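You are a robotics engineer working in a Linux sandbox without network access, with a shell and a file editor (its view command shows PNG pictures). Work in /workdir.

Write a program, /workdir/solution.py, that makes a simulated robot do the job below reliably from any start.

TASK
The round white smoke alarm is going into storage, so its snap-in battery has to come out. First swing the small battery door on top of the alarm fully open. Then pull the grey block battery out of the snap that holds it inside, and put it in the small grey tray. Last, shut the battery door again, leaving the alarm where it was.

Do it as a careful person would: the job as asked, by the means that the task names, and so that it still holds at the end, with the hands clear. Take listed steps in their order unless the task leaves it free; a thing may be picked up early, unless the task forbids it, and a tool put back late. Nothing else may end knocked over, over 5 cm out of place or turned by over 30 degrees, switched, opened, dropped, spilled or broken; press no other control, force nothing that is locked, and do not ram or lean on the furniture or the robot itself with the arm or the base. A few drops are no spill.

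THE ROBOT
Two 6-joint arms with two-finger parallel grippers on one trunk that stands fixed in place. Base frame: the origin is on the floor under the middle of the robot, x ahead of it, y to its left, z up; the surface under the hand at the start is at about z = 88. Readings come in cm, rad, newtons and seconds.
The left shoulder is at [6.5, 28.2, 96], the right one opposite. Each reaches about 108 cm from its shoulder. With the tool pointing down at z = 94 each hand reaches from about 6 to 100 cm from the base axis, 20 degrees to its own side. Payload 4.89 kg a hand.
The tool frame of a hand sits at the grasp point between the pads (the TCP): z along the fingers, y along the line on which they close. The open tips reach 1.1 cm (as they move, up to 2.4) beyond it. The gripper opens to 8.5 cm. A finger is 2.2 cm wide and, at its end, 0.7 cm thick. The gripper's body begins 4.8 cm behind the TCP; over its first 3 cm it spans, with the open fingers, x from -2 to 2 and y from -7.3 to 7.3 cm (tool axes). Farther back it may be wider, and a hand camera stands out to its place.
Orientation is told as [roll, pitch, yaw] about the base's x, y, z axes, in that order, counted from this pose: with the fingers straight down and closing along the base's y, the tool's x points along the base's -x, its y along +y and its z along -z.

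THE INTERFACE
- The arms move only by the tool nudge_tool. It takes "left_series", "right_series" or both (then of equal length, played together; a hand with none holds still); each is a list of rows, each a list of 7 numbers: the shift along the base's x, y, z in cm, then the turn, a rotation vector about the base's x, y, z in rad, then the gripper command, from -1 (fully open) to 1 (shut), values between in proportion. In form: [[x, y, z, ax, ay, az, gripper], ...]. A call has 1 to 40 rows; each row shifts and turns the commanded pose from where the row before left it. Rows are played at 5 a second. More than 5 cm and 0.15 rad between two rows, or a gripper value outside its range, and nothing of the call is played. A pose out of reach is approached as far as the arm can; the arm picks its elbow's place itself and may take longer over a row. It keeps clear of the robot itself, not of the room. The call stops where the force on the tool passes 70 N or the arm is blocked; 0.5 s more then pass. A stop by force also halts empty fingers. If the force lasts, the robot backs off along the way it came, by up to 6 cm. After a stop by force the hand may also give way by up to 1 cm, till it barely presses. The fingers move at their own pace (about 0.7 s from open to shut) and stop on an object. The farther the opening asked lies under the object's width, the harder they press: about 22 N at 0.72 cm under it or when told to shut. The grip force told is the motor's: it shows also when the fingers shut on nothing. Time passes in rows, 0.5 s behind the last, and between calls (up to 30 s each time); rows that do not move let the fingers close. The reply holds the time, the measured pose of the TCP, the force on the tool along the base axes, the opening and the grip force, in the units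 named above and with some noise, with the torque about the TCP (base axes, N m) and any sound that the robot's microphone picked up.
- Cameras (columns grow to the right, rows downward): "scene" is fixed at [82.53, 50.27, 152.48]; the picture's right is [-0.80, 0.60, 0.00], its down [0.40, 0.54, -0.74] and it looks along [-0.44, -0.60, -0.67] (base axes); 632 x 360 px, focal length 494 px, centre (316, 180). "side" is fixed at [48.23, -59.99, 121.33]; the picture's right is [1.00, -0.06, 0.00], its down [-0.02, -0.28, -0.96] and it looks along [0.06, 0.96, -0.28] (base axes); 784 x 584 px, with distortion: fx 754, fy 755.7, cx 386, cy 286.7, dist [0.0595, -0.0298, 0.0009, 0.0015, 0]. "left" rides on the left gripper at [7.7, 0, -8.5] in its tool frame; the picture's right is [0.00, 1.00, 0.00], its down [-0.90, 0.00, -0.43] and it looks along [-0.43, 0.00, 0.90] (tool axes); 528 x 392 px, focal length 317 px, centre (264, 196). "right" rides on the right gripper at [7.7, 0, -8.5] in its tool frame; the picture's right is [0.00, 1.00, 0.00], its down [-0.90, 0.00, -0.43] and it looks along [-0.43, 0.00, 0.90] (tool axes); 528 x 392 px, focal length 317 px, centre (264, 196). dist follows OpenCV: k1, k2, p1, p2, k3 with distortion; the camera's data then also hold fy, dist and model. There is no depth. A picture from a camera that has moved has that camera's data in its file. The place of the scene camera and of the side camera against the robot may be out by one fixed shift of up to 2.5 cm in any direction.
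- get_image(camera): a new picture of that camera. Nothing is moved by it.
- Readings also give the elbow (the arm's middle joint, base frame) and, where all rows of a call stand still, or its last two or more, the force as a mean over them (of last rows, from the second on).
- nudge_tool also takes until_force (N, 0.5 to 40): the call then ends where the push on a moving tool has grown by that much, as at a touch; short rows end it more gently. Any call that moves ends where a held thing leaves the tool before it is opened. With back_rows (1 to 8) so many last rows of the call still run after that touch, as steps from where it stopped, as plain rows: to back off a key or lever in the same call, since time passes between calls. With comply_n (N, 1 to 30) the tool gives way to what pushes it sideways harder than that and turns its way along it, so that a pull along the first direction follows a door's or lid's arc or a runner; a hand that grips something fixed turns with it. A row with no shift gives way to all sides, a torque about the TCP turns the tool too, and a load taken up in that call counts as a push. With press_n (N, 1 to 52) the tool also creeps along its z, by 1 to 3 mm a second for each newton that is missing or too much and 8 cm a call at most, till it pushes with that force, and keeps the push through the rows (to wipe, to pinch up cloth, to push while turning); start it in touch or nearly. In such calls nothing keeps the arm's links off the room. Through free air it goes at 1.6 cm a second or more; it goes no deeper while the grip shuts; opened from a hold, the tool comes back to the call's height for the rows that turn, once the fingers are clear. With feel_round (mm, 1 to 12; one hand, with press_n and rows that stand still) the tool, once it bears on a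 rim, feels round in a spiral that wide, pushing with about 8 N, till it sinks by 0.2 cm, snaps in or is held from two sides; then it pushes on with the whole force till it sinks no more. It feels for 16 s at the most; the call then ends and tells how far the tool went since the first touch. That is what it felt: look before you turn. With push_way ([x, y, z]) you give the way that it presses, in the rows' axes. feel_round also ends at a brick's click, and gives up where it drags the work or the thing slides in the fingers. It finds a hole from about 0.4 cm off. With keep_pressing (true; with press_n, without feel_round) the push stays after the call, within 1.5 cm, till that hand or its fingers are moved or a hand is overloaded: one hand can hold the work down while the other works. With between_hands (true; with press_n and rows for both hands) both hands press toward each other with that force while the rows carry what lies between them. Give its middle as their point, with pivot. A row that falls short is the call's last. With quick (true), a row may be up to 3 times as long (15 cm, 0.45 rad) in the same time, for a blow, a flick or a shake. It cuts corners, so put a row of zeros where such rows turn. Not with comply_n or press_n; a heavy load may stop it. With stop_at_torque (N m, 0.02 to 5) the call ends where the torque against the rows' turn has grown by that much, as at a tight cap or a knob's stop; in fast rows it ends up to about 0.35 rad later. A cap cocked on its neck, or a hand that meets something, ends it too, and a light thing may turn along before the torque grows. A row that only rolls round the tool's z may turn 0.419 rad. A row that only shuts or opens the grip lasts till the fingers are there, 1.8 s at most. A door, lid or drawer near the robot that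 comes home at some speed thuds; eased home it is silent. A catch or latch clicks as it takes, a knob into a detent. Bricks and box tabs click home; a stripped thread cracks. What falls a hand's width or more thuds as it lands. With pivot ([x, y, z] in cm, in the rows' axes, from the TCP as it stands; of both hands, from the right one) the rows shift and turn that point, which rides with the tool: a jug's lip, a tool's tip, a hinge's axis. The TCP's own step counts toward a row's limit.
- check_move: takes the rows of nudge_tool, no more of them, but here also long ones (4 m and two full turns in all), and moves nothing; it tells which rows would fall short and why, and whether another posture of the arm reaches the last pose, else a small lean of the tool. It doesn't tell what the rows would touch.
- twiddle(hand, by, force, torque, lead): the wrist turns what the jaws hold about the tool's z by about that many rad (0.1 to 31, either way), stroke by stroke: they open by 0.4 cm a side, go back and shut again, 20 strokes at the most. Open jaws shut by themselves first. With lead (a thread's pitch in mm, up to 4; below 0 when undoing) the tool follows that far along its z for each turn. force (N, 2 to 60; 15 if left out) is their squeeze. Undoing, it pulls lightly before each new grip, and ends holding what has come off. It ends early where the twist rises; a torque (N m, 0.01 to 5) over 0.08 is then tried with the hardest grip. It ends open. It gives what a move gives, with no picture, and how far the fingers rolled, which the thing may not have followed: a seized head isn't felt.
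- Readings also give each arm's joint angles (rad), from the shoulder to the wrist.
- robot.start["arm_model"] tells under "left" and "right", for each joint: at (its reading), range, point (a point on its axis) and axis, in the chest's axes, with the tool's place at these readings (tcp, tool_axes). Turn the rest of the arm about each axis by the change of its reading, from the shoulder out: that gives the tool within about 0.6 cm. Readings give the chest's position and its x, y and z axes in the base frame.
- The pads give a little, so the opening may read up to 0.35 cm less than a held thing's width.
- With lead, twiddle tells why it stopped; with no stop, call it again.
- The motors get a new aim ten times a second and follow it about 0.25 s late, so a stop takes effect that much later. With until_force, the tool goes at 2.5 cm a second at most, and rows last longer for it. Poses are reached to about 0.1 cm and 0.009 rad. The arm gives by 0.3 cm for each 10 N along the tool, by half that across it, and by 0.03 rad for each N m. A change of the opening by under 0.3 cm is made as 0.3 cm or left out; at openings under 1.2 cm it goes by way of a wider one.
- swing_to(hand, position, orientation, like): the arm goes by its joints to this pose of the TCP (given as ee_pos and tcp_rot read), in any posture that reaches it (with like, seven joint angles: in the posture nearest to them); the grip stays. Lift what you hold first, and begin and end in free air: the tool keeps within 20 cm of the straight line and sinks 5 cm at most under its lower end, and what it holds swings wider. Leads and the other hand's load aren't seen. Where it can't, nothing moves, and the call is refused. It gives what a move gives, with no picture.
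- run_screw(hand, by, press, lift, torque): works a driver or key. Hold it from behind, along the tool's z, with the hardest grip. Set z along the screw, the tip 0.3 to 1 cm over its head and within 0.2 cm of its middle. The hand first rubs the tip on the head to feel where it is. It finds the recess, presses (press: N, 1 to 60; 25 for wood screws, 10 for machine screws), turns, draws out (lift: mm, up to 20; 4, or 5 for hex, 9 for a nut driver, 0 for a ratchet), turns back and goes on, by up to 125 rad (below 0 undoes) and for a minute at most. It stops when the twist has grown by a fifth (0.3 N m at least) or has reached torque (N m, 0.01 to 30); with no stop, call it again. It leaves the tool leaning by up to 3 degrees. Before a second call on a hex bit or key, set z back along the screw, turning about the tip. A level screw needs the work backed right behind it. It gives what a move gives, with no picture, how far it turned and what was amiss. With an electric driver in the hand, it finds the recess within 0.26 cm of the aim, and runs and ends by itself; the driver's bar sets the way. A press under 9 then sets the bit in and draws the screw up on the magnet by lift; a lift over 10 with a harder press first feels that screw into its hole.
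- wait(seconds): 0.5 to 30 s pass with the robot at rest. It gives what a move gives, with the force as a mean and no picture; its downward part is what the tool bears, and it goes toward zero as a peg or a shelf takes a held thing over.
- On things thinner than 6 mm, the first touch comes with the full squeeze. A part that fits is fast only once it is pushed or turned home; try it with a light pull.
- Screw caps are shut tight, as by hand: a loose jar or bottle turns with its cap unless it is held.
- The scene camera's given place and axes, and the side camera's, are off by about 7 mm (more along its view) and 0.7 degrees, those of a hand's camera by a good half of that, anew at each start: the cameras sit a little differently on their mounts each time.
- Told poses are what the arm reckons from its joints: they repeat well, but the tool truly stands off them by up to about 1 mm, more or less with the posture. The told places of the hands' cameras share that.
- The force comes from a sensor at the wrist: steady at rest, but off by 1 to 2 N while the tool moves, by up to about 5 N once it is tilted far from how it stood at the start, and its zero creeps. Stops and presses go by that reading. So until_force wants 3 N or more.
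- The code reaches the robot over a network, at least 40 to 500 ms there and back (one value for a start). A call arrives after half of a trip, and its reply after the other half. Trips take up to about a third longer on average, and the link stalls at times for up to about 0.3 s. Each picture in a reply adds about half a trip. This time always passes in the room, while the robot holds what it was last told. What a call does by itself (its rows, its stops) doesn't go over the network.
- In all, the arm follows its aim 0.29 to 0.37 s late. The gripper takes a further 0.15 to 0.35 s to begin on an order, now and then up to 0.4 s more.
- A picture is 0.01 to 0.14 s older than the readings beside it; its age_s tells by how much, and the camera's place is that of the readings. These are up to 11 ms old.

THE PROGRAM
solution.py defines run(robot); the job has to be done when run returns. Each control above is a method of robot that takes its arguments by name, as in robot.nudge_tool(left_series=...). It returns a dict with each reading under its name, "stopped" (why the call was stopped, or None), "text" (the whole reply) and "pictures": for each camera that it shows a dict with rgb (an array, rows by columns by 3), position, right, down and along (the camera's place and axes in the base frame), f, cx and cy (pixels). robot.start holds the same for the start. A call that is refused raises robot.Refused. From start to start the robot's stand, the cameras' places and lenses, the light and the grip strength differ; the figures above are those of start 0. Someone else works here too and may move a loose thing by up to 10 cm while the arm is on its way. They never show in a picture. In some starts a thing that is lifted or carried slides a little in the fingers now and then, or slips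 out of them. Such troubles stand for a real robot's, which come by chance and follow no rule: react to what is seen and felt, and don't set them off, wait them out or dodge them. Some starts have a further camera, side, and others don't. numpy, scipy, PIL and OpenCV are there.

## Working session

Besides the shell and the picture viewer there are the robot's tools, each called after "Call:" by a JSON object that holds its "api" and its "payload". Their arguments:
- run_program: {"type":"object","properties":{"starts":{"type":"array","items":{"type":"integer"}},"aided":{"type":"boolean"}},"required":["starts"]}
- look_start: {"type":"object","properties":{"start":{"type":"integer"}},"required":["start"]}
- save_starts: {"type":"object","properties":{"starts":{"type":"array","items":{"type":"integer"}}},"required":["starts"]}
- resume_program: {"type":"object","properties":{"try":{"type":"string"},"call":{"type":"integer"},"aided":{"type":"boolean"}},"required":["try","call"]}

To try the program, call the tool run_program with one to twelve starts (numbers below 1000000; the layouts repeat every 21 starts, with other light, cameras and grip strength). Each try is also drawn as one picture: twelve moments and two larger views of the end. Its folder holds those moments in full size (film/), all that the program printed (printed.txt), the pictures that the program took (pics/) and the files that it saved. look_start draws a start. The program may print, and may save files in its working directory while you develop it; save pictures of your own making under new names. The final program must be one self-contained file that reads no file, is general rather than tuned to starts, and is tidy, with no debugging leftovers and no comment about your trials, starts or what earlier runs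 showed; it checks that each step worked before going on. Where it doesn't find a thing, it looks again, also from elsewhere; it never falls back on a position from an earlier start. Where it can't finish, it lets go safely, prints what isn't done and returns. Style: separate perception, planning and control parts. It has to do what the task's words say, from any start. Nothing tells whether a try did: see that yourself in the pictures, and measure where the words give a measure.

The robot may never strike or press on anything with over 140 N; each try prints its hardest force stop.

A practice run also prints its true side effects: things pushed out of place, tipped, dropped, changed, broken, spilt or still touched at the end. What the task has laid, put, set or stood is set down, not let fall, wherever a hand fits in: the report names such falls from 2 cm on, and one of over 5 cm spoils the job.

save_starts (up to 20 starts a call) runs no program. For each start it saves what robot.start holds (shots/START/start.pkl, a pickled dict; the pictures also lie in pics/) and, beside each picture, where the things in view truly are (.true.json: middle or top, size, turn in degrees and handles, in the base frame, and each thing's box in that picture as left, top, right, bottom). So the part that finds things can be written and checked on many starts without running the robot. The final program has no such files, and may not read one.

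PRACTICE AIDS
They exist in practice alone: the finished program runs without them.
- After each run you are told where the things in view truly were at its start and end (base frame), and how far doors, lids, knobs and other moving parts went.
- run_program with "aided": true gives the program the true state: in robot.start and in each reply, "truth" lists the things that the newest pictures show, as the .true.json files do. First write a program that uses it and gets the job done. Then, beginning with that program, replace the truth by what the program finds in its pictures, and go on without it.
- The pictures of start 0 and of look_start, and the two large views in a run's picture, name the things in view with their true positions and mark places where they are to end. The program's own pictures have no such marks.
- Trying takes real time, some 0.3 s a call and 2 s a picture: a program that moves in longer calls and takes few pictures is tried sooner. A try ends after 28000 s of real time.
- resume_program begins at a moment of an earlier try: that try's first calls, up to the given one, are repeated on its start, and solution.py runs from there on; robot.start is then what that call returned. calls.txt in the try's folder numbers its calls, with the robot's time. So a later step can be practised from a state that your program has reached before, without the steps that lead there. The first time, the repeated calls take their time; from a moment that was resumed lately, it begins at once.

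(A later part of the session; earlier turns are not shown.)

View /workdir/runs/018_start106/film.png

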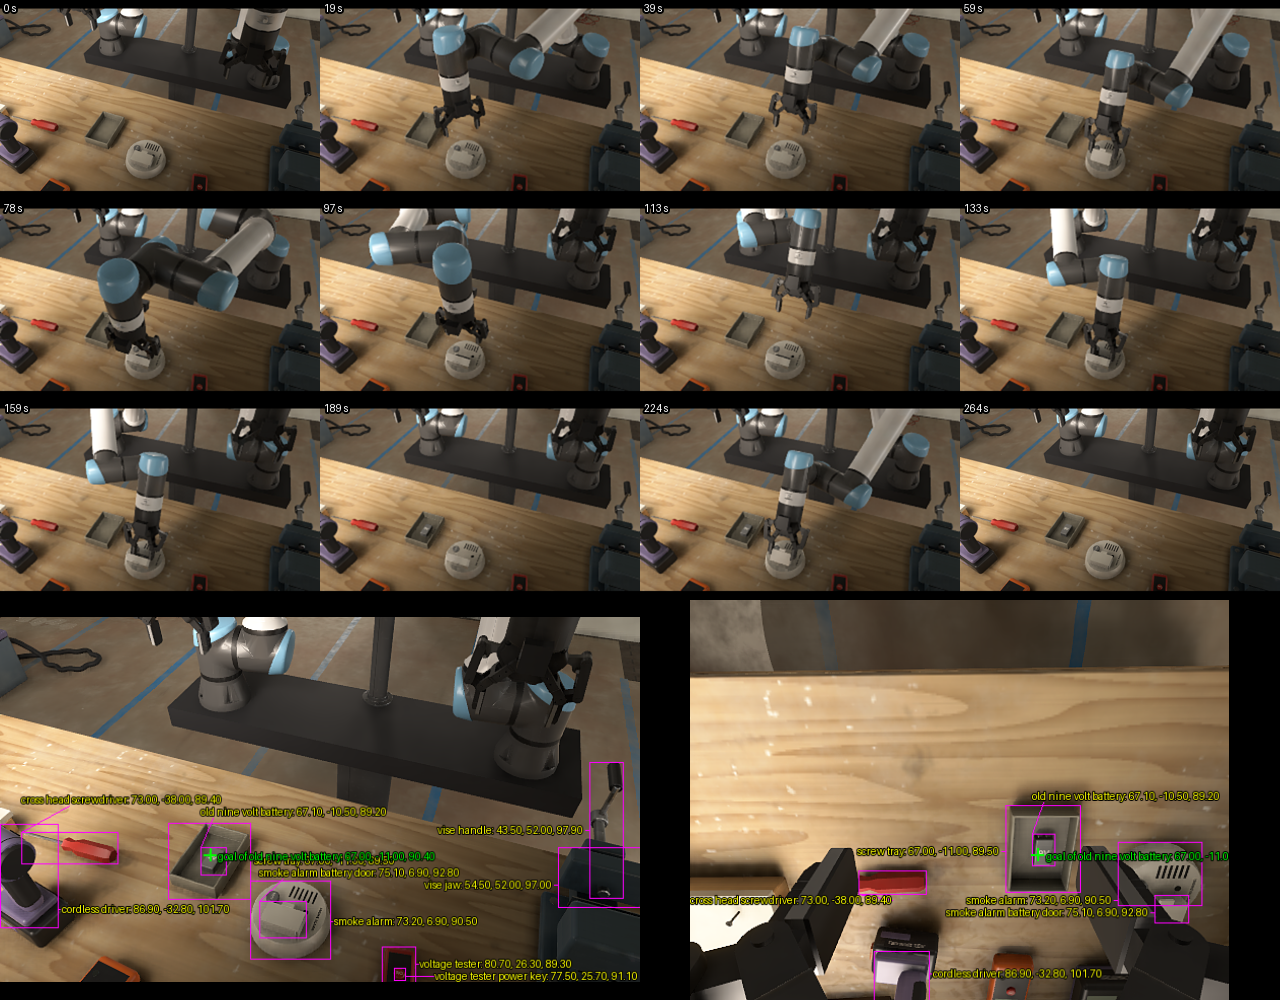

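```bash
cd /workdir/dev && ls -la && cat build.sh && wc -l p*.py && cat p1_head.py p2_perc.py
```

```text
total 6692
drwxr-xr-x 2 agent agent    4096 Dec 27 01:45 .
drwxr-xr-x 7 agent agent    4096 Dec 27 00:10 ..
-rwxr-xr-x 1 agent agent     192 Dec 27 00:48 build.sh
-rw-r--r-- 1 agent agent     659 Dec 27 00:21 chroma.py
-rw-r--r-- 1 agent agent    2125 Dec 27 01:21 clr.py
-rw-r--r-- 1 agent agent     545 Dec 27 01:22 clr2.py
-rw-r--r-- 1 agent agent     580 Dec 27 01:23 clr3.py
-rw-r--r-- 1 agent agent     210 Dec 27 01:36 clr4.py
-rw-r--r-- 1 agent agent    1119 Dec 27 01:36 d1.py
-rw-r--r-- 1 agent agent    2851 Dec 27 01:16 d2.py
-rw-r--r-- 1 agent agent     705 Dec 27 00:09 e1.py
-rw-r--r-- 1 agent agent     753 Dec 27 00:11 e2.py
-rw-r--r-- 1 agent agent    1062 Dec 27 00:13 e3.py
-rw-r--r-- 1 agent agent     547 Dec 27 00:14 e4.py
-rw-r--r-- 1 agent agent    1021 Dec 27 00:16 e5.py
-rw-r--r-- 1 agent agent    5214 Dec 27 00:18 e6.py
-rw-r--r-- 1 agent agent   46654 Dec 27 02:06 final.py
-rw-r--r-- 1 agent agent  631282 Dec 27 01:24 g.png
-rw-r--r-- 1 agent agent     754 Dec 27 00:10 grid.py
-rw-r--r-- 1 agent agent    2140 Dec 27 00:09 lib.py
-rw-r--r-- 1 agent agent    2512 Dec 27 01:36 logwrap.py
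-rw-r--r-- 1 agent agent 1963214 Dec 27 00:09 m.png
-rw-r--r-- 1 agent agent 3918865 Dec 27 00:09 m2.png
-rwxr-xr-x 1 agent agent      75 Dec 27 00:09 mk.sh
-rw-r--r-- 1 agent agent     994 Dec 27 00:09 mont.py
-rw-r--r-- 1 agent agent    3422 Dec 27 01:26 p1_head.py
-rw-r--r-- 1 agent agent   15302 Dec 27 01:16 p2_old.py
-rw-r--r-- 1 agent agent   17511 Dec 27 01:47 p2_perc.py
-rw-r--r-- 1 agent agent    7177 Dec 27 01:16 p3_old.py
-rw-r--r-- 1 agent agent    8346 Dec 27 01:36 p3_plan.py
-rw-r--r-- 1 agent agent   17375 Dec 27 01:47 p4_ctrl.py
-rw-r--r-- 1 agent agent   16996 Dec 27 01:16 p4_old.py
-rw-r--r-- 1 agent agent   20932 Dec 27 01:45 perc.py
-rw-r--r-- 1 agent agent     393 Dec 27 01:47 plan1.py
-rw-r--r-- 1 agent agent    1420 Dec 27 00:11 rect.py
-rw-r--r-- 1 agent agent     779 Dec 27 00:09 summ.py
-rw-r--r-- 1 agent agent    1086 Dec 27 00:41 t1.py
-rw-r--r-- 1 agent agent     672 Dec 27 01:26 t10.py
-rw-r--r-- 1 agent agent    1299 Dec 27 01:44 t11.py
-rw-r--r-- 1 agent agent    1620 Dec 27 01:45 t12.py
-rw-r--r-- 1 agent agent     792 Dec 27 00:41 t2.py
-rw-r--r-- 1 agent agent    1634 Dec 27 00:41 t3.py
-rw-r--r-- 1 agent agent     765 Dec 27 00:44 t4.py
-rw-r--r-- 1 agent agent    1051 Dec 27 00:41 t5.py
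-rw-r--r-- 1 agent agent    1326 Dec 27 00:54 t6.py
-rw-r--r-- 1 agent agent     961 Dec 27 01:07 t7.py
-rw-r--r-- 1 agent agent    1223 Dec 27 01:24 t8.py
-rw-r--r-- 1 agent agent     675 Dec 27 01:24 t9.py
-rw-r--r-- 1 agent agent     999 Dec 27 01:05 z.py
#!/bin/bash
cd /workdir/dev
cat p1_head.py p2_perc.py p3_plan.py p4_ctrl.py > final.py
cat final.py "$@" > ../solution.py
python -c "import ast;ast.parse(open('/workdir/solution.py').read())"
    89 p1_head.py
   293 p2_old.py
   339 p2_perc.py
   173 p3_old.py
   195 p3_plan.py
   409 p4_ctrl.py
   392 p4_old.py
   428 perc.py
     3 plan1.py
  2321 total
"""Open a smoke alarm's battery door, move the battery to the tray and shut the door again.

The left hand works the door and holds the alarm down; the right hand moves the battery.
Lengths are in cm, angles in rad, forces in N.
"""
import itertools
import math
from dataclasses import dataclass

import cv2
import numpy as np
from scipy.optimize import least_squares
from scipy.spatial.transform import Rotation

# ======================================================================================
# Shapes
# ======================================================================================

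UP = np.array([0.0, 0.0, 1.0])
WORK_MIDDLE, WORK_REACH = np.array([65.0, 0.0, 88.0]), 35.0

# The alarm's frame has its origin under the alarm's middle and x toward the door's hinge.
FOOT_RADIUS, TOP_RADIUS, TOP_Z = 6.6, 5.9, 3.2
SLOT_ENDS_X, SLOT_YS, SLOT_WIDTH = (-4.6, -2.4), -1.0 + 0.8 * np.arange(6), 0.3
SLOTS_MIDDLE = np.array([-3.5, 1.0, TOP_Z + 0.05])
LAMP_XY, LAMP_RADIUS = (-0.5, 2.5), 0.45
KEY_XY, KEY_RADIUS, KEY_TOP_Z = (-1.2, -3.4), 1.1, 4.0
SEAT = np.array([2.4, 0.0, TOP_Z])
HINGE = np.array([4.2, 0.0, 5.2])
HINGE_WALL_LOW, HINGE_WALL_HIGH = np.array([3.9, -2.8, TOP_Z]), np.array([4.5, 2.8, 5.2])

# The door is a hood over the battery; this is its box, from the hinge, when it is shut.
HOOD_LOW, HOOD_HIGH = np.array([-3.5, -3.07, -1.97]), np.array([-0.25, 3.07, 0.13])
DOOR_WIDTH, DOOR_OPEN = 6.2, math.radians(120)

BATTERY_FLAT = (2.6, 4.6, 1.7)
BATTERY_WAYS_TO_LIE = (BATTERY_FLAT, (1.7, 4.6, 2.6), (1.7, 2.6, 4.6))
PRINT_STROKES = (  # the light "9V" in the middle of the battery's flat face
    ((-0.15, 0.12), (-0.27, -0.05), (-0.48, -0.05), (-0.62, 0.1), (-0.62, 0.26), (-0.48, 0.4),
     (-0.28, 0.4), (-0.14, 0.24), (-0.13, -0.15), (-0.25, -0.39), (-0.45, -0.42), (-0.6, -0.28)),
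    ((0.1, 0.42), (0.43, -0.42), (0.76, 0.42)))
TRAY_HALF, TRAY_HEIGHT, TRAY_WALL = np.array([6.5, 4.5]), 3.0, 0.3

FULL_GAP, FINGER_WIDTH, FINGER_THICKNESS = 8.5, 2.2, 0.7
CAMERA_IN_TOOL, CAMERA_SIGHT = np.array([7.7, 0.0, -8.5]), np.array([-0.43, 0.0, 0.903])
TOOL_DOWN = np.diag([-1.0, 1.0, -1.0])


def turn(axes, angles):
    """Rotation matrix for turns about fixed axes, such as turn('y', 0.3)."""
    return Rotation.from_euler(axes, angles).as_matrix()


def wrap(angle, period=2 * math.pi):
    return (angle + period / 2) % period - period / 2


def box_edges(low, high):
    corners = np.array(list(itertools.product(*zip(low, high))), float)
    return [(a, b) for a, b in itertools.combinations(corners, 2) if (a == b).sum() == 2]


@dataclass(frozen=True)
class Place:
    """Where an upright thing stands: the middle of its foot and its turn about the vertical."""
    origin: np.ndarray
    yaw: float

    def world(self, points):
        return np.asarray(points, float) @ turn("z", self.yaw).T + self.origin

    def local(self, points):
        return (np.asarray(points, float) - self.origin) @ turn("z", self.yaw)

    def distance(self, points):
        """Level distance of points from the thing's middle."""
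        return np.linalg.norm((points - self.origin)[..., :2], axis=-1)

    def agrees_with(self, other, shift, angle):
        return self.distance(other.origin) < shift and abs(wrap(self.yaw - other.yaw)) < angle


@dataclass(frozen=True)
class Battery:
    """The battery as it lies: its place and its extent along that place's axes."""
    place: Place
    size: tuple


# ======================================================================================
# Perception
# ======================================================================================

class Picture:
    """A picture with its camera. It keeps two maps: log brightness ('light') and the log ratio
    of red to blue ('warmth'), in which grey things stand out from wood in sun and shade."""

    def __init__(self, data, mount_error=(0.0, 0.0, 0.0), finger_gap=None):
        self.axes = np.array([data["right"], data["down"], data["along"]], float)
        self.position = np.array(data["position"], float) + np.array(mount_error) @ self.axes
        self.focal = np.array([data["f"], data.get("fy", data["f"])], float)
        self.centre = np.array([data["cx"], data["cy"]], float) - 0.5
        self.distortion = data.get("dist")
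        rgb = np.asarray(data["rgb"], np.float32) + 8.0
        soft = cv2.GaussianBlur(rgb, (0, 0), 1.0)
        self.light = np.log(cv2.GaussianBlur(rgb.mean(axis=2), (0, 0), 0.6))
        self.warmth = np.log(soft[..., 0] / soft[..., 2])
        if finger_gap is not None:
            self._hide_fingers(finger_gap)

    def _hide_fingers(self, gap):
        rows, columns = np.indices(self.light.shape)
        x = (columns - self.centre[0]) / self.focal[0]
        y = (rows - self.centre[1]) / self.focal[1]
        hidden = (y > 0.14) & (np.abs(x) > 0.31) if gap > FULL_GAP - 0.3 else y > 0.09
        self.light[hidden] = self.warmth[hidden] = np.nan

    def project(self, points):
        """Pixels of points; not a number for those far outside the field of view."""
        seen = (points - self.position) @ self.axes.T
        flat = seen[..., :2] / np.maximum(seen[..., 2:], 1e-3)
        flat = np.where((np.abs(flat) > 1.5).any(axis=-1, keepdims=True), np.nan, flat)
        if self.distortion is not None:
            k1, k2, p1, p2, k3 = self.distortion[:5]
            x, y = flat[..., 0], flat[..., 1]
            r2 = x * x + y * y
            gain = 1 + r2 * (k1 + r2 * (k2 + r2 * k3))
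            flat = np.stack([x * gain + 2 * p1 * x * y + p2 * (r2 + 2 * x * x),
                             y * gain + 2 * p2 * x * y + p1 * (r2 + 2 * y * y)], axis=-1)
        return flat * self.focal + self.centre

    def shows(self, points):
        return np.isfinite(self.sample(self.light, self.project(points)[None])[0])

    def slide_to_height(self, points, z):
        """The points at height z that the camera sees in the same directions."""
        rays = points - self.position
        return self.position + rays * (z - self.position[2]) / rays[..., 2:]

    @staticmethod
    def sample(image, pixels):
        """Values of a map at a two-dimensional array of pixels; not a number where unseen."""
        pixels = np.nan_to_num(pixels, nan=-9.0).astype(np.float32)
        return cv2.remap(image, pixels, None, cv2.INTER_LINEAR,
                         borderMode=cv2.BORDER_CONSTANT, borderValue=float("nan"))

    def plan_view(self, image, middle, reach, cell):
        """A map laid onto the level plane through middle, and the point of each cell."""
        x, y = square_grid(reach, cell)
        points = np.stack([x, y, np.zeros_like(x)], axis=-1) + middle
        return self.sample(image, self.project(points)), points


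def square_grid(reach, cell, yaw=0.0):
    """Coordinates of the cells of a square about the origin, in axes turned by yaw."""
    steps = cell * np.arange(-round(reach / cell), round(reach / cell) + 1)
    x, y = np.meshgrid(steps, steps, indexing="ij")
    return x * math.cos(yaw) + y * math.sin(yaw), y * math.cos(yaw) - x * math.sin(yaw)


def correlate(image, kernel):
    return cv2.filter2D(image.astype(np.float32), -1, kernel.astype(np.float32),
                        borderType=cv2.BORDER_CONSTANT)


def alarm_face(yaw, cell):
    """Log brightness of the alarm's top from above, and the part that the door never hides."""
    x, y = square_grid(TOP_RADIUS + 0.9, cell / 3, yaw)
    radius = np.hypot(x, y)
    face = np.where(radius < TOP_RADIUS, 0.0, -0.3)
    across = np.abs(y[..., None] - SLOT_YS).min(axis=-1)
    face[(across < SLOT_WIDTH / 2 + 0.02) & (x > SLOT_ENDS_X[0]) & (x < SLOT_ENDS_X[1])] = -1.3
    face[np.hypot(x - LAMP_XY[0], y - LAMP_XY[1]) < LAMP_RADIUS] = -0.8
    face[np.hypot(x - KEY_XY[0], y - KEY_XY[1]) < KEY_RADIUS] = -0.5
    mask = (radius < TOP_RADIUS + 0.9) & (x < 0.0)
    inner = slice(len(x) // 2 % 3, None, 3)
    return cv2.GaussianBlur(face, (0, 0), 2.0)[inner, inner], mask[inner, inner]


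def mean_around(plan, kernel):
    """Weighted mean of the seen cells of a plan view round each cell."""
    share = correlate(np.isfinite(plan), kernel / kernel.sum())
    return correlate(np.nan_to_num(plan), kernel / kernel.sum()) / np.maximum(share, 1e-3)


def fine_detail(plan):
    """A plan view without what varies slowly, such as shadows; zero where it is unseen."""
    radius = np.hypot(*square_grid(17, 1))
    fine, broad = (mean_around(plan, np.exp(-0.5 * (radius / s) ** 2)) for s in (0.5, 6.67))
    return np.where(np.isfinite(plan), fine - broad, 0.0)


def find_pattern(picture, area, pattern, credit=1.0):
    """Where in the plan view of an area the light is most like a pattern: (likeness, place)."""
    plan, points = picture.plan_view(picture.light, *area)
    plan = fine_detail(plan)
    best = (0.0, None)
    for yaw in np.radians(np.arange(0, 360, 8)):
        face, mask = pattern(yaw, cell=area[2])
        face, weight = fine_detail(face), mask / mask.sum()
        likeness = credit * correlate(plan, face * weight) / np.sqrt(
            (correlate(plan ** 2, weight) + 0.002) * (face ** 2 * weight).sum())
        peak = np.unravel_index(likeness.argmax(), likeness.shape)
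        if likeness[peak] > best[0]:
            best = (float(likeness[peak]), Place(points[peak], wrap(yaw)))
    return best


def spot_alarm(picture, near, reach, cell=0.15):
    """Rough place of the alarm within reach of a point on the bench: (likeness, place).
    The pattern of its top is matched, and counts for more where it lies on a grey disc."""
    area = (near + TOP_Z * UP, reach + FOOT_RADIUS, cell)
    warmth = picture.plan_view(picture.warmth, *area)[0]
    radius = np.hypot(*square_grid(FOOT_RADIUS + 3, cell))
    greyness = (mean_around(warmth, np.abs(radius - FOOT_RADIUS - 2) < 1)
                - mean_around(warmth, radius < TOP_RADIUS - 1))
    likeness, top = find_pattern(picture, area, alarm_face, np.interp(greyness, [0, 0.2], [0.6, 1]))
    return likeness, top and Place(top.origin - TOP_Z * UP, top.yaw)


def slot_edges():
    """Points on the edges of the alarm's slots, and their normals from dark to bright."""
    edges = []
    for y, side in itertools.product(SLOT_YS, (-1, 1)):
        for x in np.linspace(SLOT_ENDS_X[0] + 0.3, SLOT_ENDS_X[1] - 0.3, 7):
            edges.append([[x, y + side * SLOT_WIDTH / 2, SLOTS_MIDDLE[2]], [0, side, 0]])
        edges.append([[SLOT_ENDS_X[side > 0], y, SLOTS_MIDDLE[2]], [side, 0, 0]])
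    return np.array(edges, float).transpose(1, 0, 2)


def fit_alarm(picture, place):
    """Exact place of the alarm, its height included, from its slots; None if they don't fit."""
    points, normals = slot_edges()
    steps = np.linspace(-0.3, 0.3, 31)
    between = (steps[1:] + steps[:-1]) / 2
    for _ in range(3):
        lines = place.world(points[:, None] + normals[:, None] * steps[:, None])
        rise = np.diff(np.exp(picture.sample(picture.light, picture.project(lines))), axis=1)
        if np.isnan(rise).any():
            return None
        weight = np.maximum(rise - 0.4 * rise.max(axis=1, keepdims=True), 0.0) + 1e-9
        found = place.world(points + normals * (weight @ between / weight.sum(axis=1))[:, None])

        def misfit(p):
            on_top = picture.slide_to_height(found, p[2] + SLOTS_MIDDLE[2])
            return ((Place(p[:3], p[3]).local(on_top) - points) * normals).sum(axis=1) - p[4]

        fit = least_squares(misfit, [*place.origin, place.yaw, 0.0], loss="soft_l1", f_scale=0.02)
        place = Place(fit.x[:3], fit.x[3])
    return place if np.percentile(np.abs(fit.fun), 80) < 0.04 else None


def settle_on_bench(picture, place, bench_z):
    """The alarm's place moved along the line of sight to the known height of the bench."""
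    slots = place.world(SLOTS_MIDDLE)
    shift = picture.slide_to_height(slots, bench_z + SLOTS_MIDDLE[2]) - slots
    return Place(place.origin + shift, place.yaw)


def combine_views(pictures, places):
    """From views of the alarm from several sides: its place, the error of the camera's mount
    (in the camera's axes) and the largest disagreement that is left between the views."""
    yaw = places[0].yaw + np.mean([wrap(place.yaw - places[0].yaw) for place in places])
    slots = np.concatenate([place.world(SLOTS_MIDDLE) for place in places])
    views = np.vstack([np.hstack([np.eye(3), -picture.axes.T]) for picture in pictures])
    small_error = np.hstack([np.zeros((3, 3)), 0.12 * np.eye(3)])
    solution = np.linalg.lstsq(np.vstack([views, small_error]), [*slots, 0, 0, 0], rcond=None)[0]
    place = Place(solution[:3] - turn("z", yaw) @ SLOTS_MIDDLE, yaw)
    return place, solution[3:], float(np.abs(views @ solution - slots).max())


def door_edge_support(picture, alarm, angle):
    """How clearly the picture shows the hood's visible edges with the door at this angle."""
    swing = turn("y", angle)
    eye = (alarm.local(picture.position) - HINGE) @ swing
    support = length = 0.0
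    for a, b in box_edges(HOOD_LOW, HOOD_HIGH):
        faces_camera = (a == b) & np.where(a == HOOD_LOW, eye < a, eye > a)
        along_hinge = a[0] == b[0] == HOOD_HIGH[0] and a[1] != b[1]
        if along_hinge or not faces_camera.any():
            continue
        line = picture.project(alarm.world(HINGE + np.linspace(a, b, 24)[2:-2] @ swing.T))
        span = np.linalg.norm(line[-1] - line[0])
        if not span > 3:
            continue
        normal = (line[-1] - line[0])[::-1] * [1, -1] / span
        pixels = line[:, None] + np.array([-1.3, 1.3])[:, None] * normal
        step = np.hypot(*(gain * np.median(np.diff(picture.sample(image, pixels)))
                          for image, gain in ((picture.light, 1), (picture.warmth, 2))))
        length += span
        if np.isfinite(step):
            support += span * step / (step + 0.1)
    return support / max(length, 1.0)


def measure_door(from_side, from_front):
    """The door's angle from two pairs of a picture and the alarm's place in it: roughly from
    both, then finely from the side."""
    angles = np.radians(np.arange(-2, 125, 1.0))
    side, front = (np.array([door_edge_support(*sighting, angle) for angle in angles])
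                   for sighting in (from_side, from_front))
    close = np.abs(angles - angles[np.argmax(side + front)]) < math.radians(8)
    return float(np.clip(angles[np.argmax(side * close)], 0.0, DOOR_OPEN))


def outline_support(picture, image, size, floor_z, poses, width, step):
    """For boxes standing at poses (rows of x, y, yaw): the share of each one's outline across
    which a map rises outward by step. The map is read width pixels to either side."""
    half = np.array(size) / 2
    middles = np.column_stack([poses[:, :2], np.full(len(poses), floor_z + half[2])])
    axes = Rotation.from_rotvec(poses[:, 2:] * UP).as_matrix()
    eyes = np.einsum("nji,nj->ni", axes, picture.position - middles)
    centres = picture.project(middles)
    shares = np.linspace(0.1, 0.9, 6 if width > 4 else 14)[:, None]
    support, seen, length = np.zeros((3, len(poses)))
    for a, b in box_edges(-half, half):
        on_outline = ((eyes * np.sign(a) > half) & (a == b)).sum(axis=1) == 1
        start, end = (picture.project(middles + axes @ corner)[on_outline] for corner in (a, b))
        if not len(start):
            continue
        span = np.linalg.norm(end - start, axis=1) + 1e-6
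        outward = (end - start)[:, ::-1] * [1, -1] / span[:, None]
        outward *= width * np.sign((outward * (start - centres[on_outline])).sum(axis=1))[:, None]
        line = start[:, None] + shares * (end - start)[:, None]
        rise = (picture.sample(image, line + outward[:, None])
                - picture.sample(image, line - outward[:, None]))
        support[on_outline] += span * np.tanh(np.nan_to_num(rise) / step).mean(axis=1)
        seen[on_outline] += span * np.isfinite(rise).mean(axis=1)
        length[on_outline] += span
    return np.nan_to_num(support / np.maximum(seen, 0.7 * length + 1e-6))


def find_box(views, step, size, near, reach, allowed=None):
    """A box of this size over which the maps in views (pairs of a picture and a map) are low.
    It stands at the height of near, within reach of it and where allowed(points) holds.
    Gives (support of its outline, place)."""
    cell, yaw_cell = min(size[:2]) / 6, math.pi / 14
    x, y = square_grid(reach, cell)
    spots = np.stack([x, y, 0 * x], axis=-1)[np.hypot(x, y) <= reach] + near
    spots = spots[np.any([picture.shows(spots) for picture, _ in views], axis=0)]
    if allowed is not None:
        spots = spots[allowed(spots)]
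    if not len(spots):
        return 0.0, None
    poses = np.array([[*spot[:2], yaw] for spot in spots for yaw in np.arange(14) * yaw_cell])
    around = np.array(list(itertools.product((-1, 0, 1), repeat=3))) * [cell, cell, yaw_cell]

    def support_in(picture, image, fineness):
        pixel = np.linalg.norm(near - picture.position) / picture.focal[0]
        width = max(fineness * cell / pixel, 2.5)
        soft = cv2.GaussianBlur(image, (0, 0), width / 4)
        return np.concatenate([outline_support(picture, soft, size, near[2], part, width, step)
                               for part in np.array_split(poses, len(poses) // 9000 + 1)])

    for fineness in 0.6 ** np.arange(7):
        support = np.mean([support_in(*view, fineness) for view in views], axis=0)
        best = poses[np.argsort(-support)[:max(round(150 * fineness ** 2), 3)]]
        poses = (best[:, None] + 0.6 * fineness * around).reshape(-1, 3)
    return float(support.max()), Place(np.array([*best[0, :2], near[2]]), wrap(best[0, 2], math.pi))


def spot_tray(picture, near, reach):
    """The tray, by its rim, within reach of a point on the bench: (support, place)."""
    under_rim = (TRAY_HEIGHT - TRAY_WALL) * UP
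    support, rim = find_box([(picture, picture.warmth)], 0.08, (*2 * TRAY_HALF, TRAY_WALL),
                            near + under_rim, reach)
    return support, rim and Place(rim.origin - under_rim, rim.yaw)


def battery_face(yaw, cell):
    """Log brightness of the battery's printed face from above, and the part round the print."""
    x, y = square_grid(1.5, cell, yaw)
    ink = np.concatenate([np.linspace(a, b, 12) for stroke in PRINT_STROKES
                          for a, b in zip(stroke, stroke[1:])])
    from_ink = np.hypot(x[..., None] - ink[:, 0], y[..., None] - ink[:, 1]).min(axis=-1)
    return np.exp(-0.5 * (from_ink / 0.08) ** 2), (np.abs(x) < 0.9) & (np.abs(y) < 0.8)


def battery_by_print(pictures, near, reach):
    """The battery lying print upward, where the lines of sight to its print meet; or None."""
    area = (near + 3.3 * UP, reach + 1.0, 0.05)
    finds = [(*find_pattern(picture, area, battery_face), picture.position) for picture in pictures]
    finds = sorted((find for find in finds if find[0] > 0.63), key=lambda find: -find[0])
    for pair in itertools.combinations(finds, 2):
        (_, a, eye_a), (_, b, eye_b) = pair
        rays = np.column_stack([a.origin - eye_a, eye_b - b.origin])
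        shares = np.linalg.lstsq(rays, eye_b - eye_a, rcond=None)[0]
        on_a, on_b = eye_a + shares[0] * rays[:, 0], eye_b - shares[1] * rays[:, 1]
        foot = (on_a + on_b) / 2 - BATTERY_FLAT[2] * UP
        agree = np.linalg.norm(on_a - on_b) < 0.5 and abs(wrap(a.yaw - b.yaw)) < 0.45
        if agree and -0.7 < foot[2] - near[2] < KEY_TOP_Z + 1.0:
            foot[2] = max(foot[2], near[2])
            return Battery(Place(foot, wrap(a.yaw + wrap(b.yaw - a.yaw) / 2)), BATTERY_FLAT)
    return None


def battery_by_outline(pictures, near, reach, step, allowed):
    """The battery lying in any way at the height of near: (support of its outline, battery)."""
    views = [(picture, picture.warmth) for picture in pictures]
    finds = [(*find_box(views, step, size, near, reach, allowed), size)
             for size in BATTERY_WAYS_TO_LIE]
    support, place, size = max(finds, key=lambda find: find[0])
    return support, Battery(place, size)


def beyond_tray(points, tray):
    """How far points lie outside the tray's outline; below zero within it."""
    return (np.abs(tray.local(points)[..., :2]) - TRAY_HALF).max(axis=-1)


def tray_holds_battery(picture, tray):
    support, _ = battery_by_outline([picture], tray.world(TRAY_WALL * UP), TRAY_HALF[0], 0.06,
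                                    lambda points: beyond_tray(points, tray) < -0.8)
    return support > 0.72


def spot_battery(pictures, alarm, tray, near, reach):
    """The battery within reach of a point on the bench, by its print or else by its outline."""
    def on_bench(points):
        return (alarm.distance(points) > FOOT_RADIUS + 0.5) & (beyond_tray(points, tray) > 0.5)

    battery = battery_by_print(pictures, near, reach)
    if battery is not None:
        return battery
    support, battery = battery_by_outline(pictures, near, reach, 0.15, on_bench)
    return battery if support > 0.55 else None
```

```bash
cd /workdir/dev && cat p3_plan.py
```

```text
# ======================================================================================
# Planning
# ======================================================================================

DOOR_PAD_SPOT = np.array([-2.4, 0.0, -0.5])  # from the hinge, with the door shut
DOOR_STROKE, DOOR_TOLERANCE, DOOR_LEAN = math.radians(43), math.radians(3.5), -0.6
SEAT_LEAN = -0.45
HOLD_DOWN_SPOT, HOLD_DOWN_LEAN, HOLD_DOWN_YAW = np.array([1.3, 5.1, TOP_Z]), -0.98, -0.2
CARRY_HEIGHT = 5.9  # of the fingertips: clear of the test key and the tray's rim, and no higher
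GRIP_MARGIN = 1.6


@dataclass(frozen=True)
class Pose:
    """Place and axes of a hand's grasp point."""
    position: np.ndarray
    axes: np.ndarray

    def shifted(self, shift):
        return Pose(self.position + shift, self.axes)

    def drawn_back(self, distance):
        return self.shifted(-distance * self.axes[:, 2])

    def step_to(self, other):
        """The shift and the rotation vector that lead from this pose to another."""
        twist = Rotation.from_matrix(other.axes @ self.axes.T).as_rotvec()
        return np.concatenate([other.position - self.position, twist])

    def within(self, place):
        """This pose, given in a thing's own frame, in the base frame."""
        return Pose(place.world(self.position), turn("z", place.yaw) @ self.axes)


def tool_axes(pitch=0.0, yaw=0.0, roll=0.0):
    return turn("xyz", [roll, pitch, yaw]) @ TOOL_DOWN


PARKED = {"left": Pose(np.array([50.0, 32.0, 120.0]), TOOL_DOWN),
          "right": Pose(np.array([48.0, -22.0, 120.0]), TOOL_DOWN)}


def tip_reach(gap):
    """How far the fingertips stand beyond the grasp point at this opening."""
    return float(np.interp(gap, [0.0, 4.6, 6.2, FULL_GAP], [2.4, 2.2, 1.9, 1.1]))


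def tips_at(point, axes, gap):
    return Pose(np.asarray(point, float), axes).drawn_back(tip_reach(gap))


def view_of(target, distance, pitch, yaw):
    """The pose in which the hand's camera has the target in the middle of its picture."""
    axes = tool_axes(pitch, yaw)
    return Pose(target - axes @ (distance * CAMERA_SIGHT + CAMERA_IN_TOOL), axes)


def bench_views():
    """High views that between them cover the working area."""
    spots = ((0, 0), (-8, 20), (-8, -20), (15, -15), (15, 15), (-15, 0))
    return [view_of(WORK_MIDDLE + [x, y, 0], 48, 0.2, 0.0) for x, y in spots]


@dataclass(frozen=True)
class Grasp:
    """A way of holding the battery, with the fingertips this high over its foot."""
    foot: np.ndarray
    tip_height: float
    pitch: float
    yaw: float
    width: float

    def pose(self, foot, yaw):
        """The hand's pose with the battery's foot at this point, lying as when it was taken."""
        return tips_at(foot + self.tip_height * UP, tool_axes(self.pitch, yaw), self.width)

    @property
    def pick(self):
        return self.pose(self.foot, self.yaw)


def door_strokes(alarm, start, end):
    """Arcs about the hinge that take the door from one angle to another, a new grip for each.
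    The hand leans away from the hinge at the lower end of each, so that it stays within reach."""
    stops = np.linspace(start, end, max(math.ceil(abs(end - start) / DOOR_STROKE), 1) + 1)
    strokes = []
    for first, last in zip(stops, stops[1:]):
        stroke = []
        for angle in np.linspace(first, last, 9):
            axes = tool_axes(DOOR_LEAN + angle - min(first, last))
            pads = Pose(HINGE + turn("y", angle) @ DOOR_PAD_SPOT, axes)
            stroke.append(pads.drawn_back(tip_reach(DOOR_WIDTH) - 0.5).within(alarm))
        strokes.append(stroke)
    return strokes


def door_press(alarm):
    """Shut fingertips on the front part of the shut door."""
    return tips_at(HINGE + [-2.6, 0.0, HOOD_HIGH[2]], TOOL_DOWN, 0.0).within(alarm)


def hold_down(alarm):
    """Shut fingertips near the edge of the alarm's top, away from the test key, and the way there.
    The hand lies low, which keeps it clear of the hand that holds the battery."""
    axes = tool_axes(yaw=HOLD_DOWN_YAW, roll=HOLD_DOWN_LEAN)
    touch = tips_at(HOLD_DOWN_SPOT, axes, 0.0).shifted(-FINGER_THICKNESS * axes[:, 1])
    way = [touch.shifted(offset).within(alarm) for offset in ([0, 10, 8], [0, 2, 1.6], [0, 0, 0.8])]
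    return touch.within(alarm), way


def seat_grasp(alarm):
    """The seated battery by its ends, with the hand leaning away from the open door."""
    return Grasp(alarm.world(SEAT - [0.3, 0, 0]), 0.75, SEAT_LEAN, alarm.yaw, BATTERY_FLAT[1])


def is_seated(battery, alarm):
    along_seat = abs(wrap(battery.place.yaw - alarm.yaw, math.pi)) < 0.2
    return along_seat and np.linalg.norm(alarm.local(battery.place.origin) - SEAT) < 0.7


def lies_in_tray(battery, tray):
    foot = battery.place.origin
    return beyond_tray(foot, tray) < -1.0 and foot[2] - tray.origin[2] < TRAY_WALL + 0.6


def box_distance(points, low, high):
    beyond = np.maximum(low - points, points - high)
    return np.linalg.norm(np.maximum(beyond, 0), axis=1) + np.minimum(beyond.max(axis=1), 0)


def clearance(points, alarm, tray):
    """Least distance of the points from the tray and from the alarm with its door open."""
    local = alarm.local(points)
    radius = np.interp(local[:, 2], [0.0, TOP_Z], [FOOT_RADIUS, TOP_RADIUS])
    from_key = np.linalg.norm(local[:, :2] - KEY_XY, axis=1)
    from_wall = np.abs(beyond_tray(points, tray) + TRAY_WALL / 2)
    return float(np.min([
        np.maximum(alarm.distance(points) - radius, local[:, 2] - TOP_Z + 0.4),
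        np.maximum(from_key - KEY_RADIUS, local[:, 2] - KEY_TOP_Z),
        box_distance(local, HINGE_WALL_LOW, HINGE_WALL_HIGH),
        box_distance((local - HINGE) @ turn("y", DOOR_OPEN), HOOD_LOW, HOOD_HIGH),
        np.maximum(from_wall - TRAY_WALL, local[:, 2] - TRAY_HEIGHT),
    ]))


def hand_points(pose, gap):
    """Points on the fingers, the gripper's body and the camera at this opening."""
    tip, outer = tip_reach(gap), gap / 2 + FINGER_THICKNESS
    points = [CAMERA_IN_TOOL + [x, y, 2.0] for x in (-2, 2) for y in (-2.5, 2.5)]
    for z in np.arange(tip, -8.0, -0.5):
        half_span = np.interp(z, [-4.8, tip - 3.0], [7.3, outer])
        half_width = np.interp(z, [-4.8, tip - 3.0], [2.0, FINGER_WIDTH / 2])
        points += [[x, side * y, z] for x in np.linspace(-half_width, half_width, 6)
                   for y in np.linspace(gap / 2, half_span, 4) for side in (-1, 1)]
    return np.array(points) @ pose.axes.T + pose.position


def loose_grasps(battery, alarm, tray):
    """Grasps of a loose battery; first the plainest of those that keep clear of alarm and tray."""
    rated = []
    for quarter, pitch, raised, aside in itertools.product(
            range(4), (0.0, -0.25, -0.45, 0.25), (0.0, 0.4, 0.7), (0.0, -0.7, 0.7)):
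        yaw = wrap(battery.place.yaw + quarter * math.pi / 2)
        lowest = max(0.3 + FINGER_WIDTH / 2 * abs(math.sin(pitch)), battery.size[2] - 2.0)
        if abs(yaw) > 2.2 or lowest + raised > battery.size[2] - 0.65:
            continue
        foot = Place(battery.place.origin, yaw).world([aside, 0.0, 0.0])
        grasp = Grasp(foot, lowest + raised, pitch, yaw, battery.size[1 - quarter % 2])
        room = clearance(hand_points(grasp.pick, grasp.width + GRIP_MARGIN), alarm, tray)
        oddness = np.abs([pitch, yaw, raised, aside, grasp.width]) @ [0.2, 0.1, 0.5, 0.3, 0.02]
        rated.append((oddness - min(room, 0.7), grasp))
    return [grasp for _, grasp in sorted(rated, key=lambda pair: pair[0])]


def way_up(grasp, alarm):
    """Poses that lift the battery to carrying height, and away from the door if that is near."""
    foot = alarm.local(grasp.foot)
    if np.linalg.norm(foot - SEAT) < 3.0:
        foot[0] = -0.6
    foot[2] = max(CARRY_HEIGHT - min(grasp.tip_height, 0.8), foot[2] + 1.2)
    return [grasp.pick.shifted(1.2 * UP), grasp.pose(alarm.world(foot), grasp.yaw)]


def placing_yaw(tray):
    """The hand's turn at which the fingers open along the tray's length."""
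    return 0.5 + wrap(tray.yaw + math.pi / 2 - 0.5, math.pi)


def tray_views_while_carrying(tray, gap):
    """Poses in which the camera looks straight down on the tray past the held battery."""
    frame = Place(tray.origin, placing_yaw(tray))
    spots = ([6.2, 0, CARRY_HEIGHT], [8, 0, 15], [10, 0, 27])
    return [tips_at(spot, tool_axes(0.45), gap).within(frame) for spot in spots]
```

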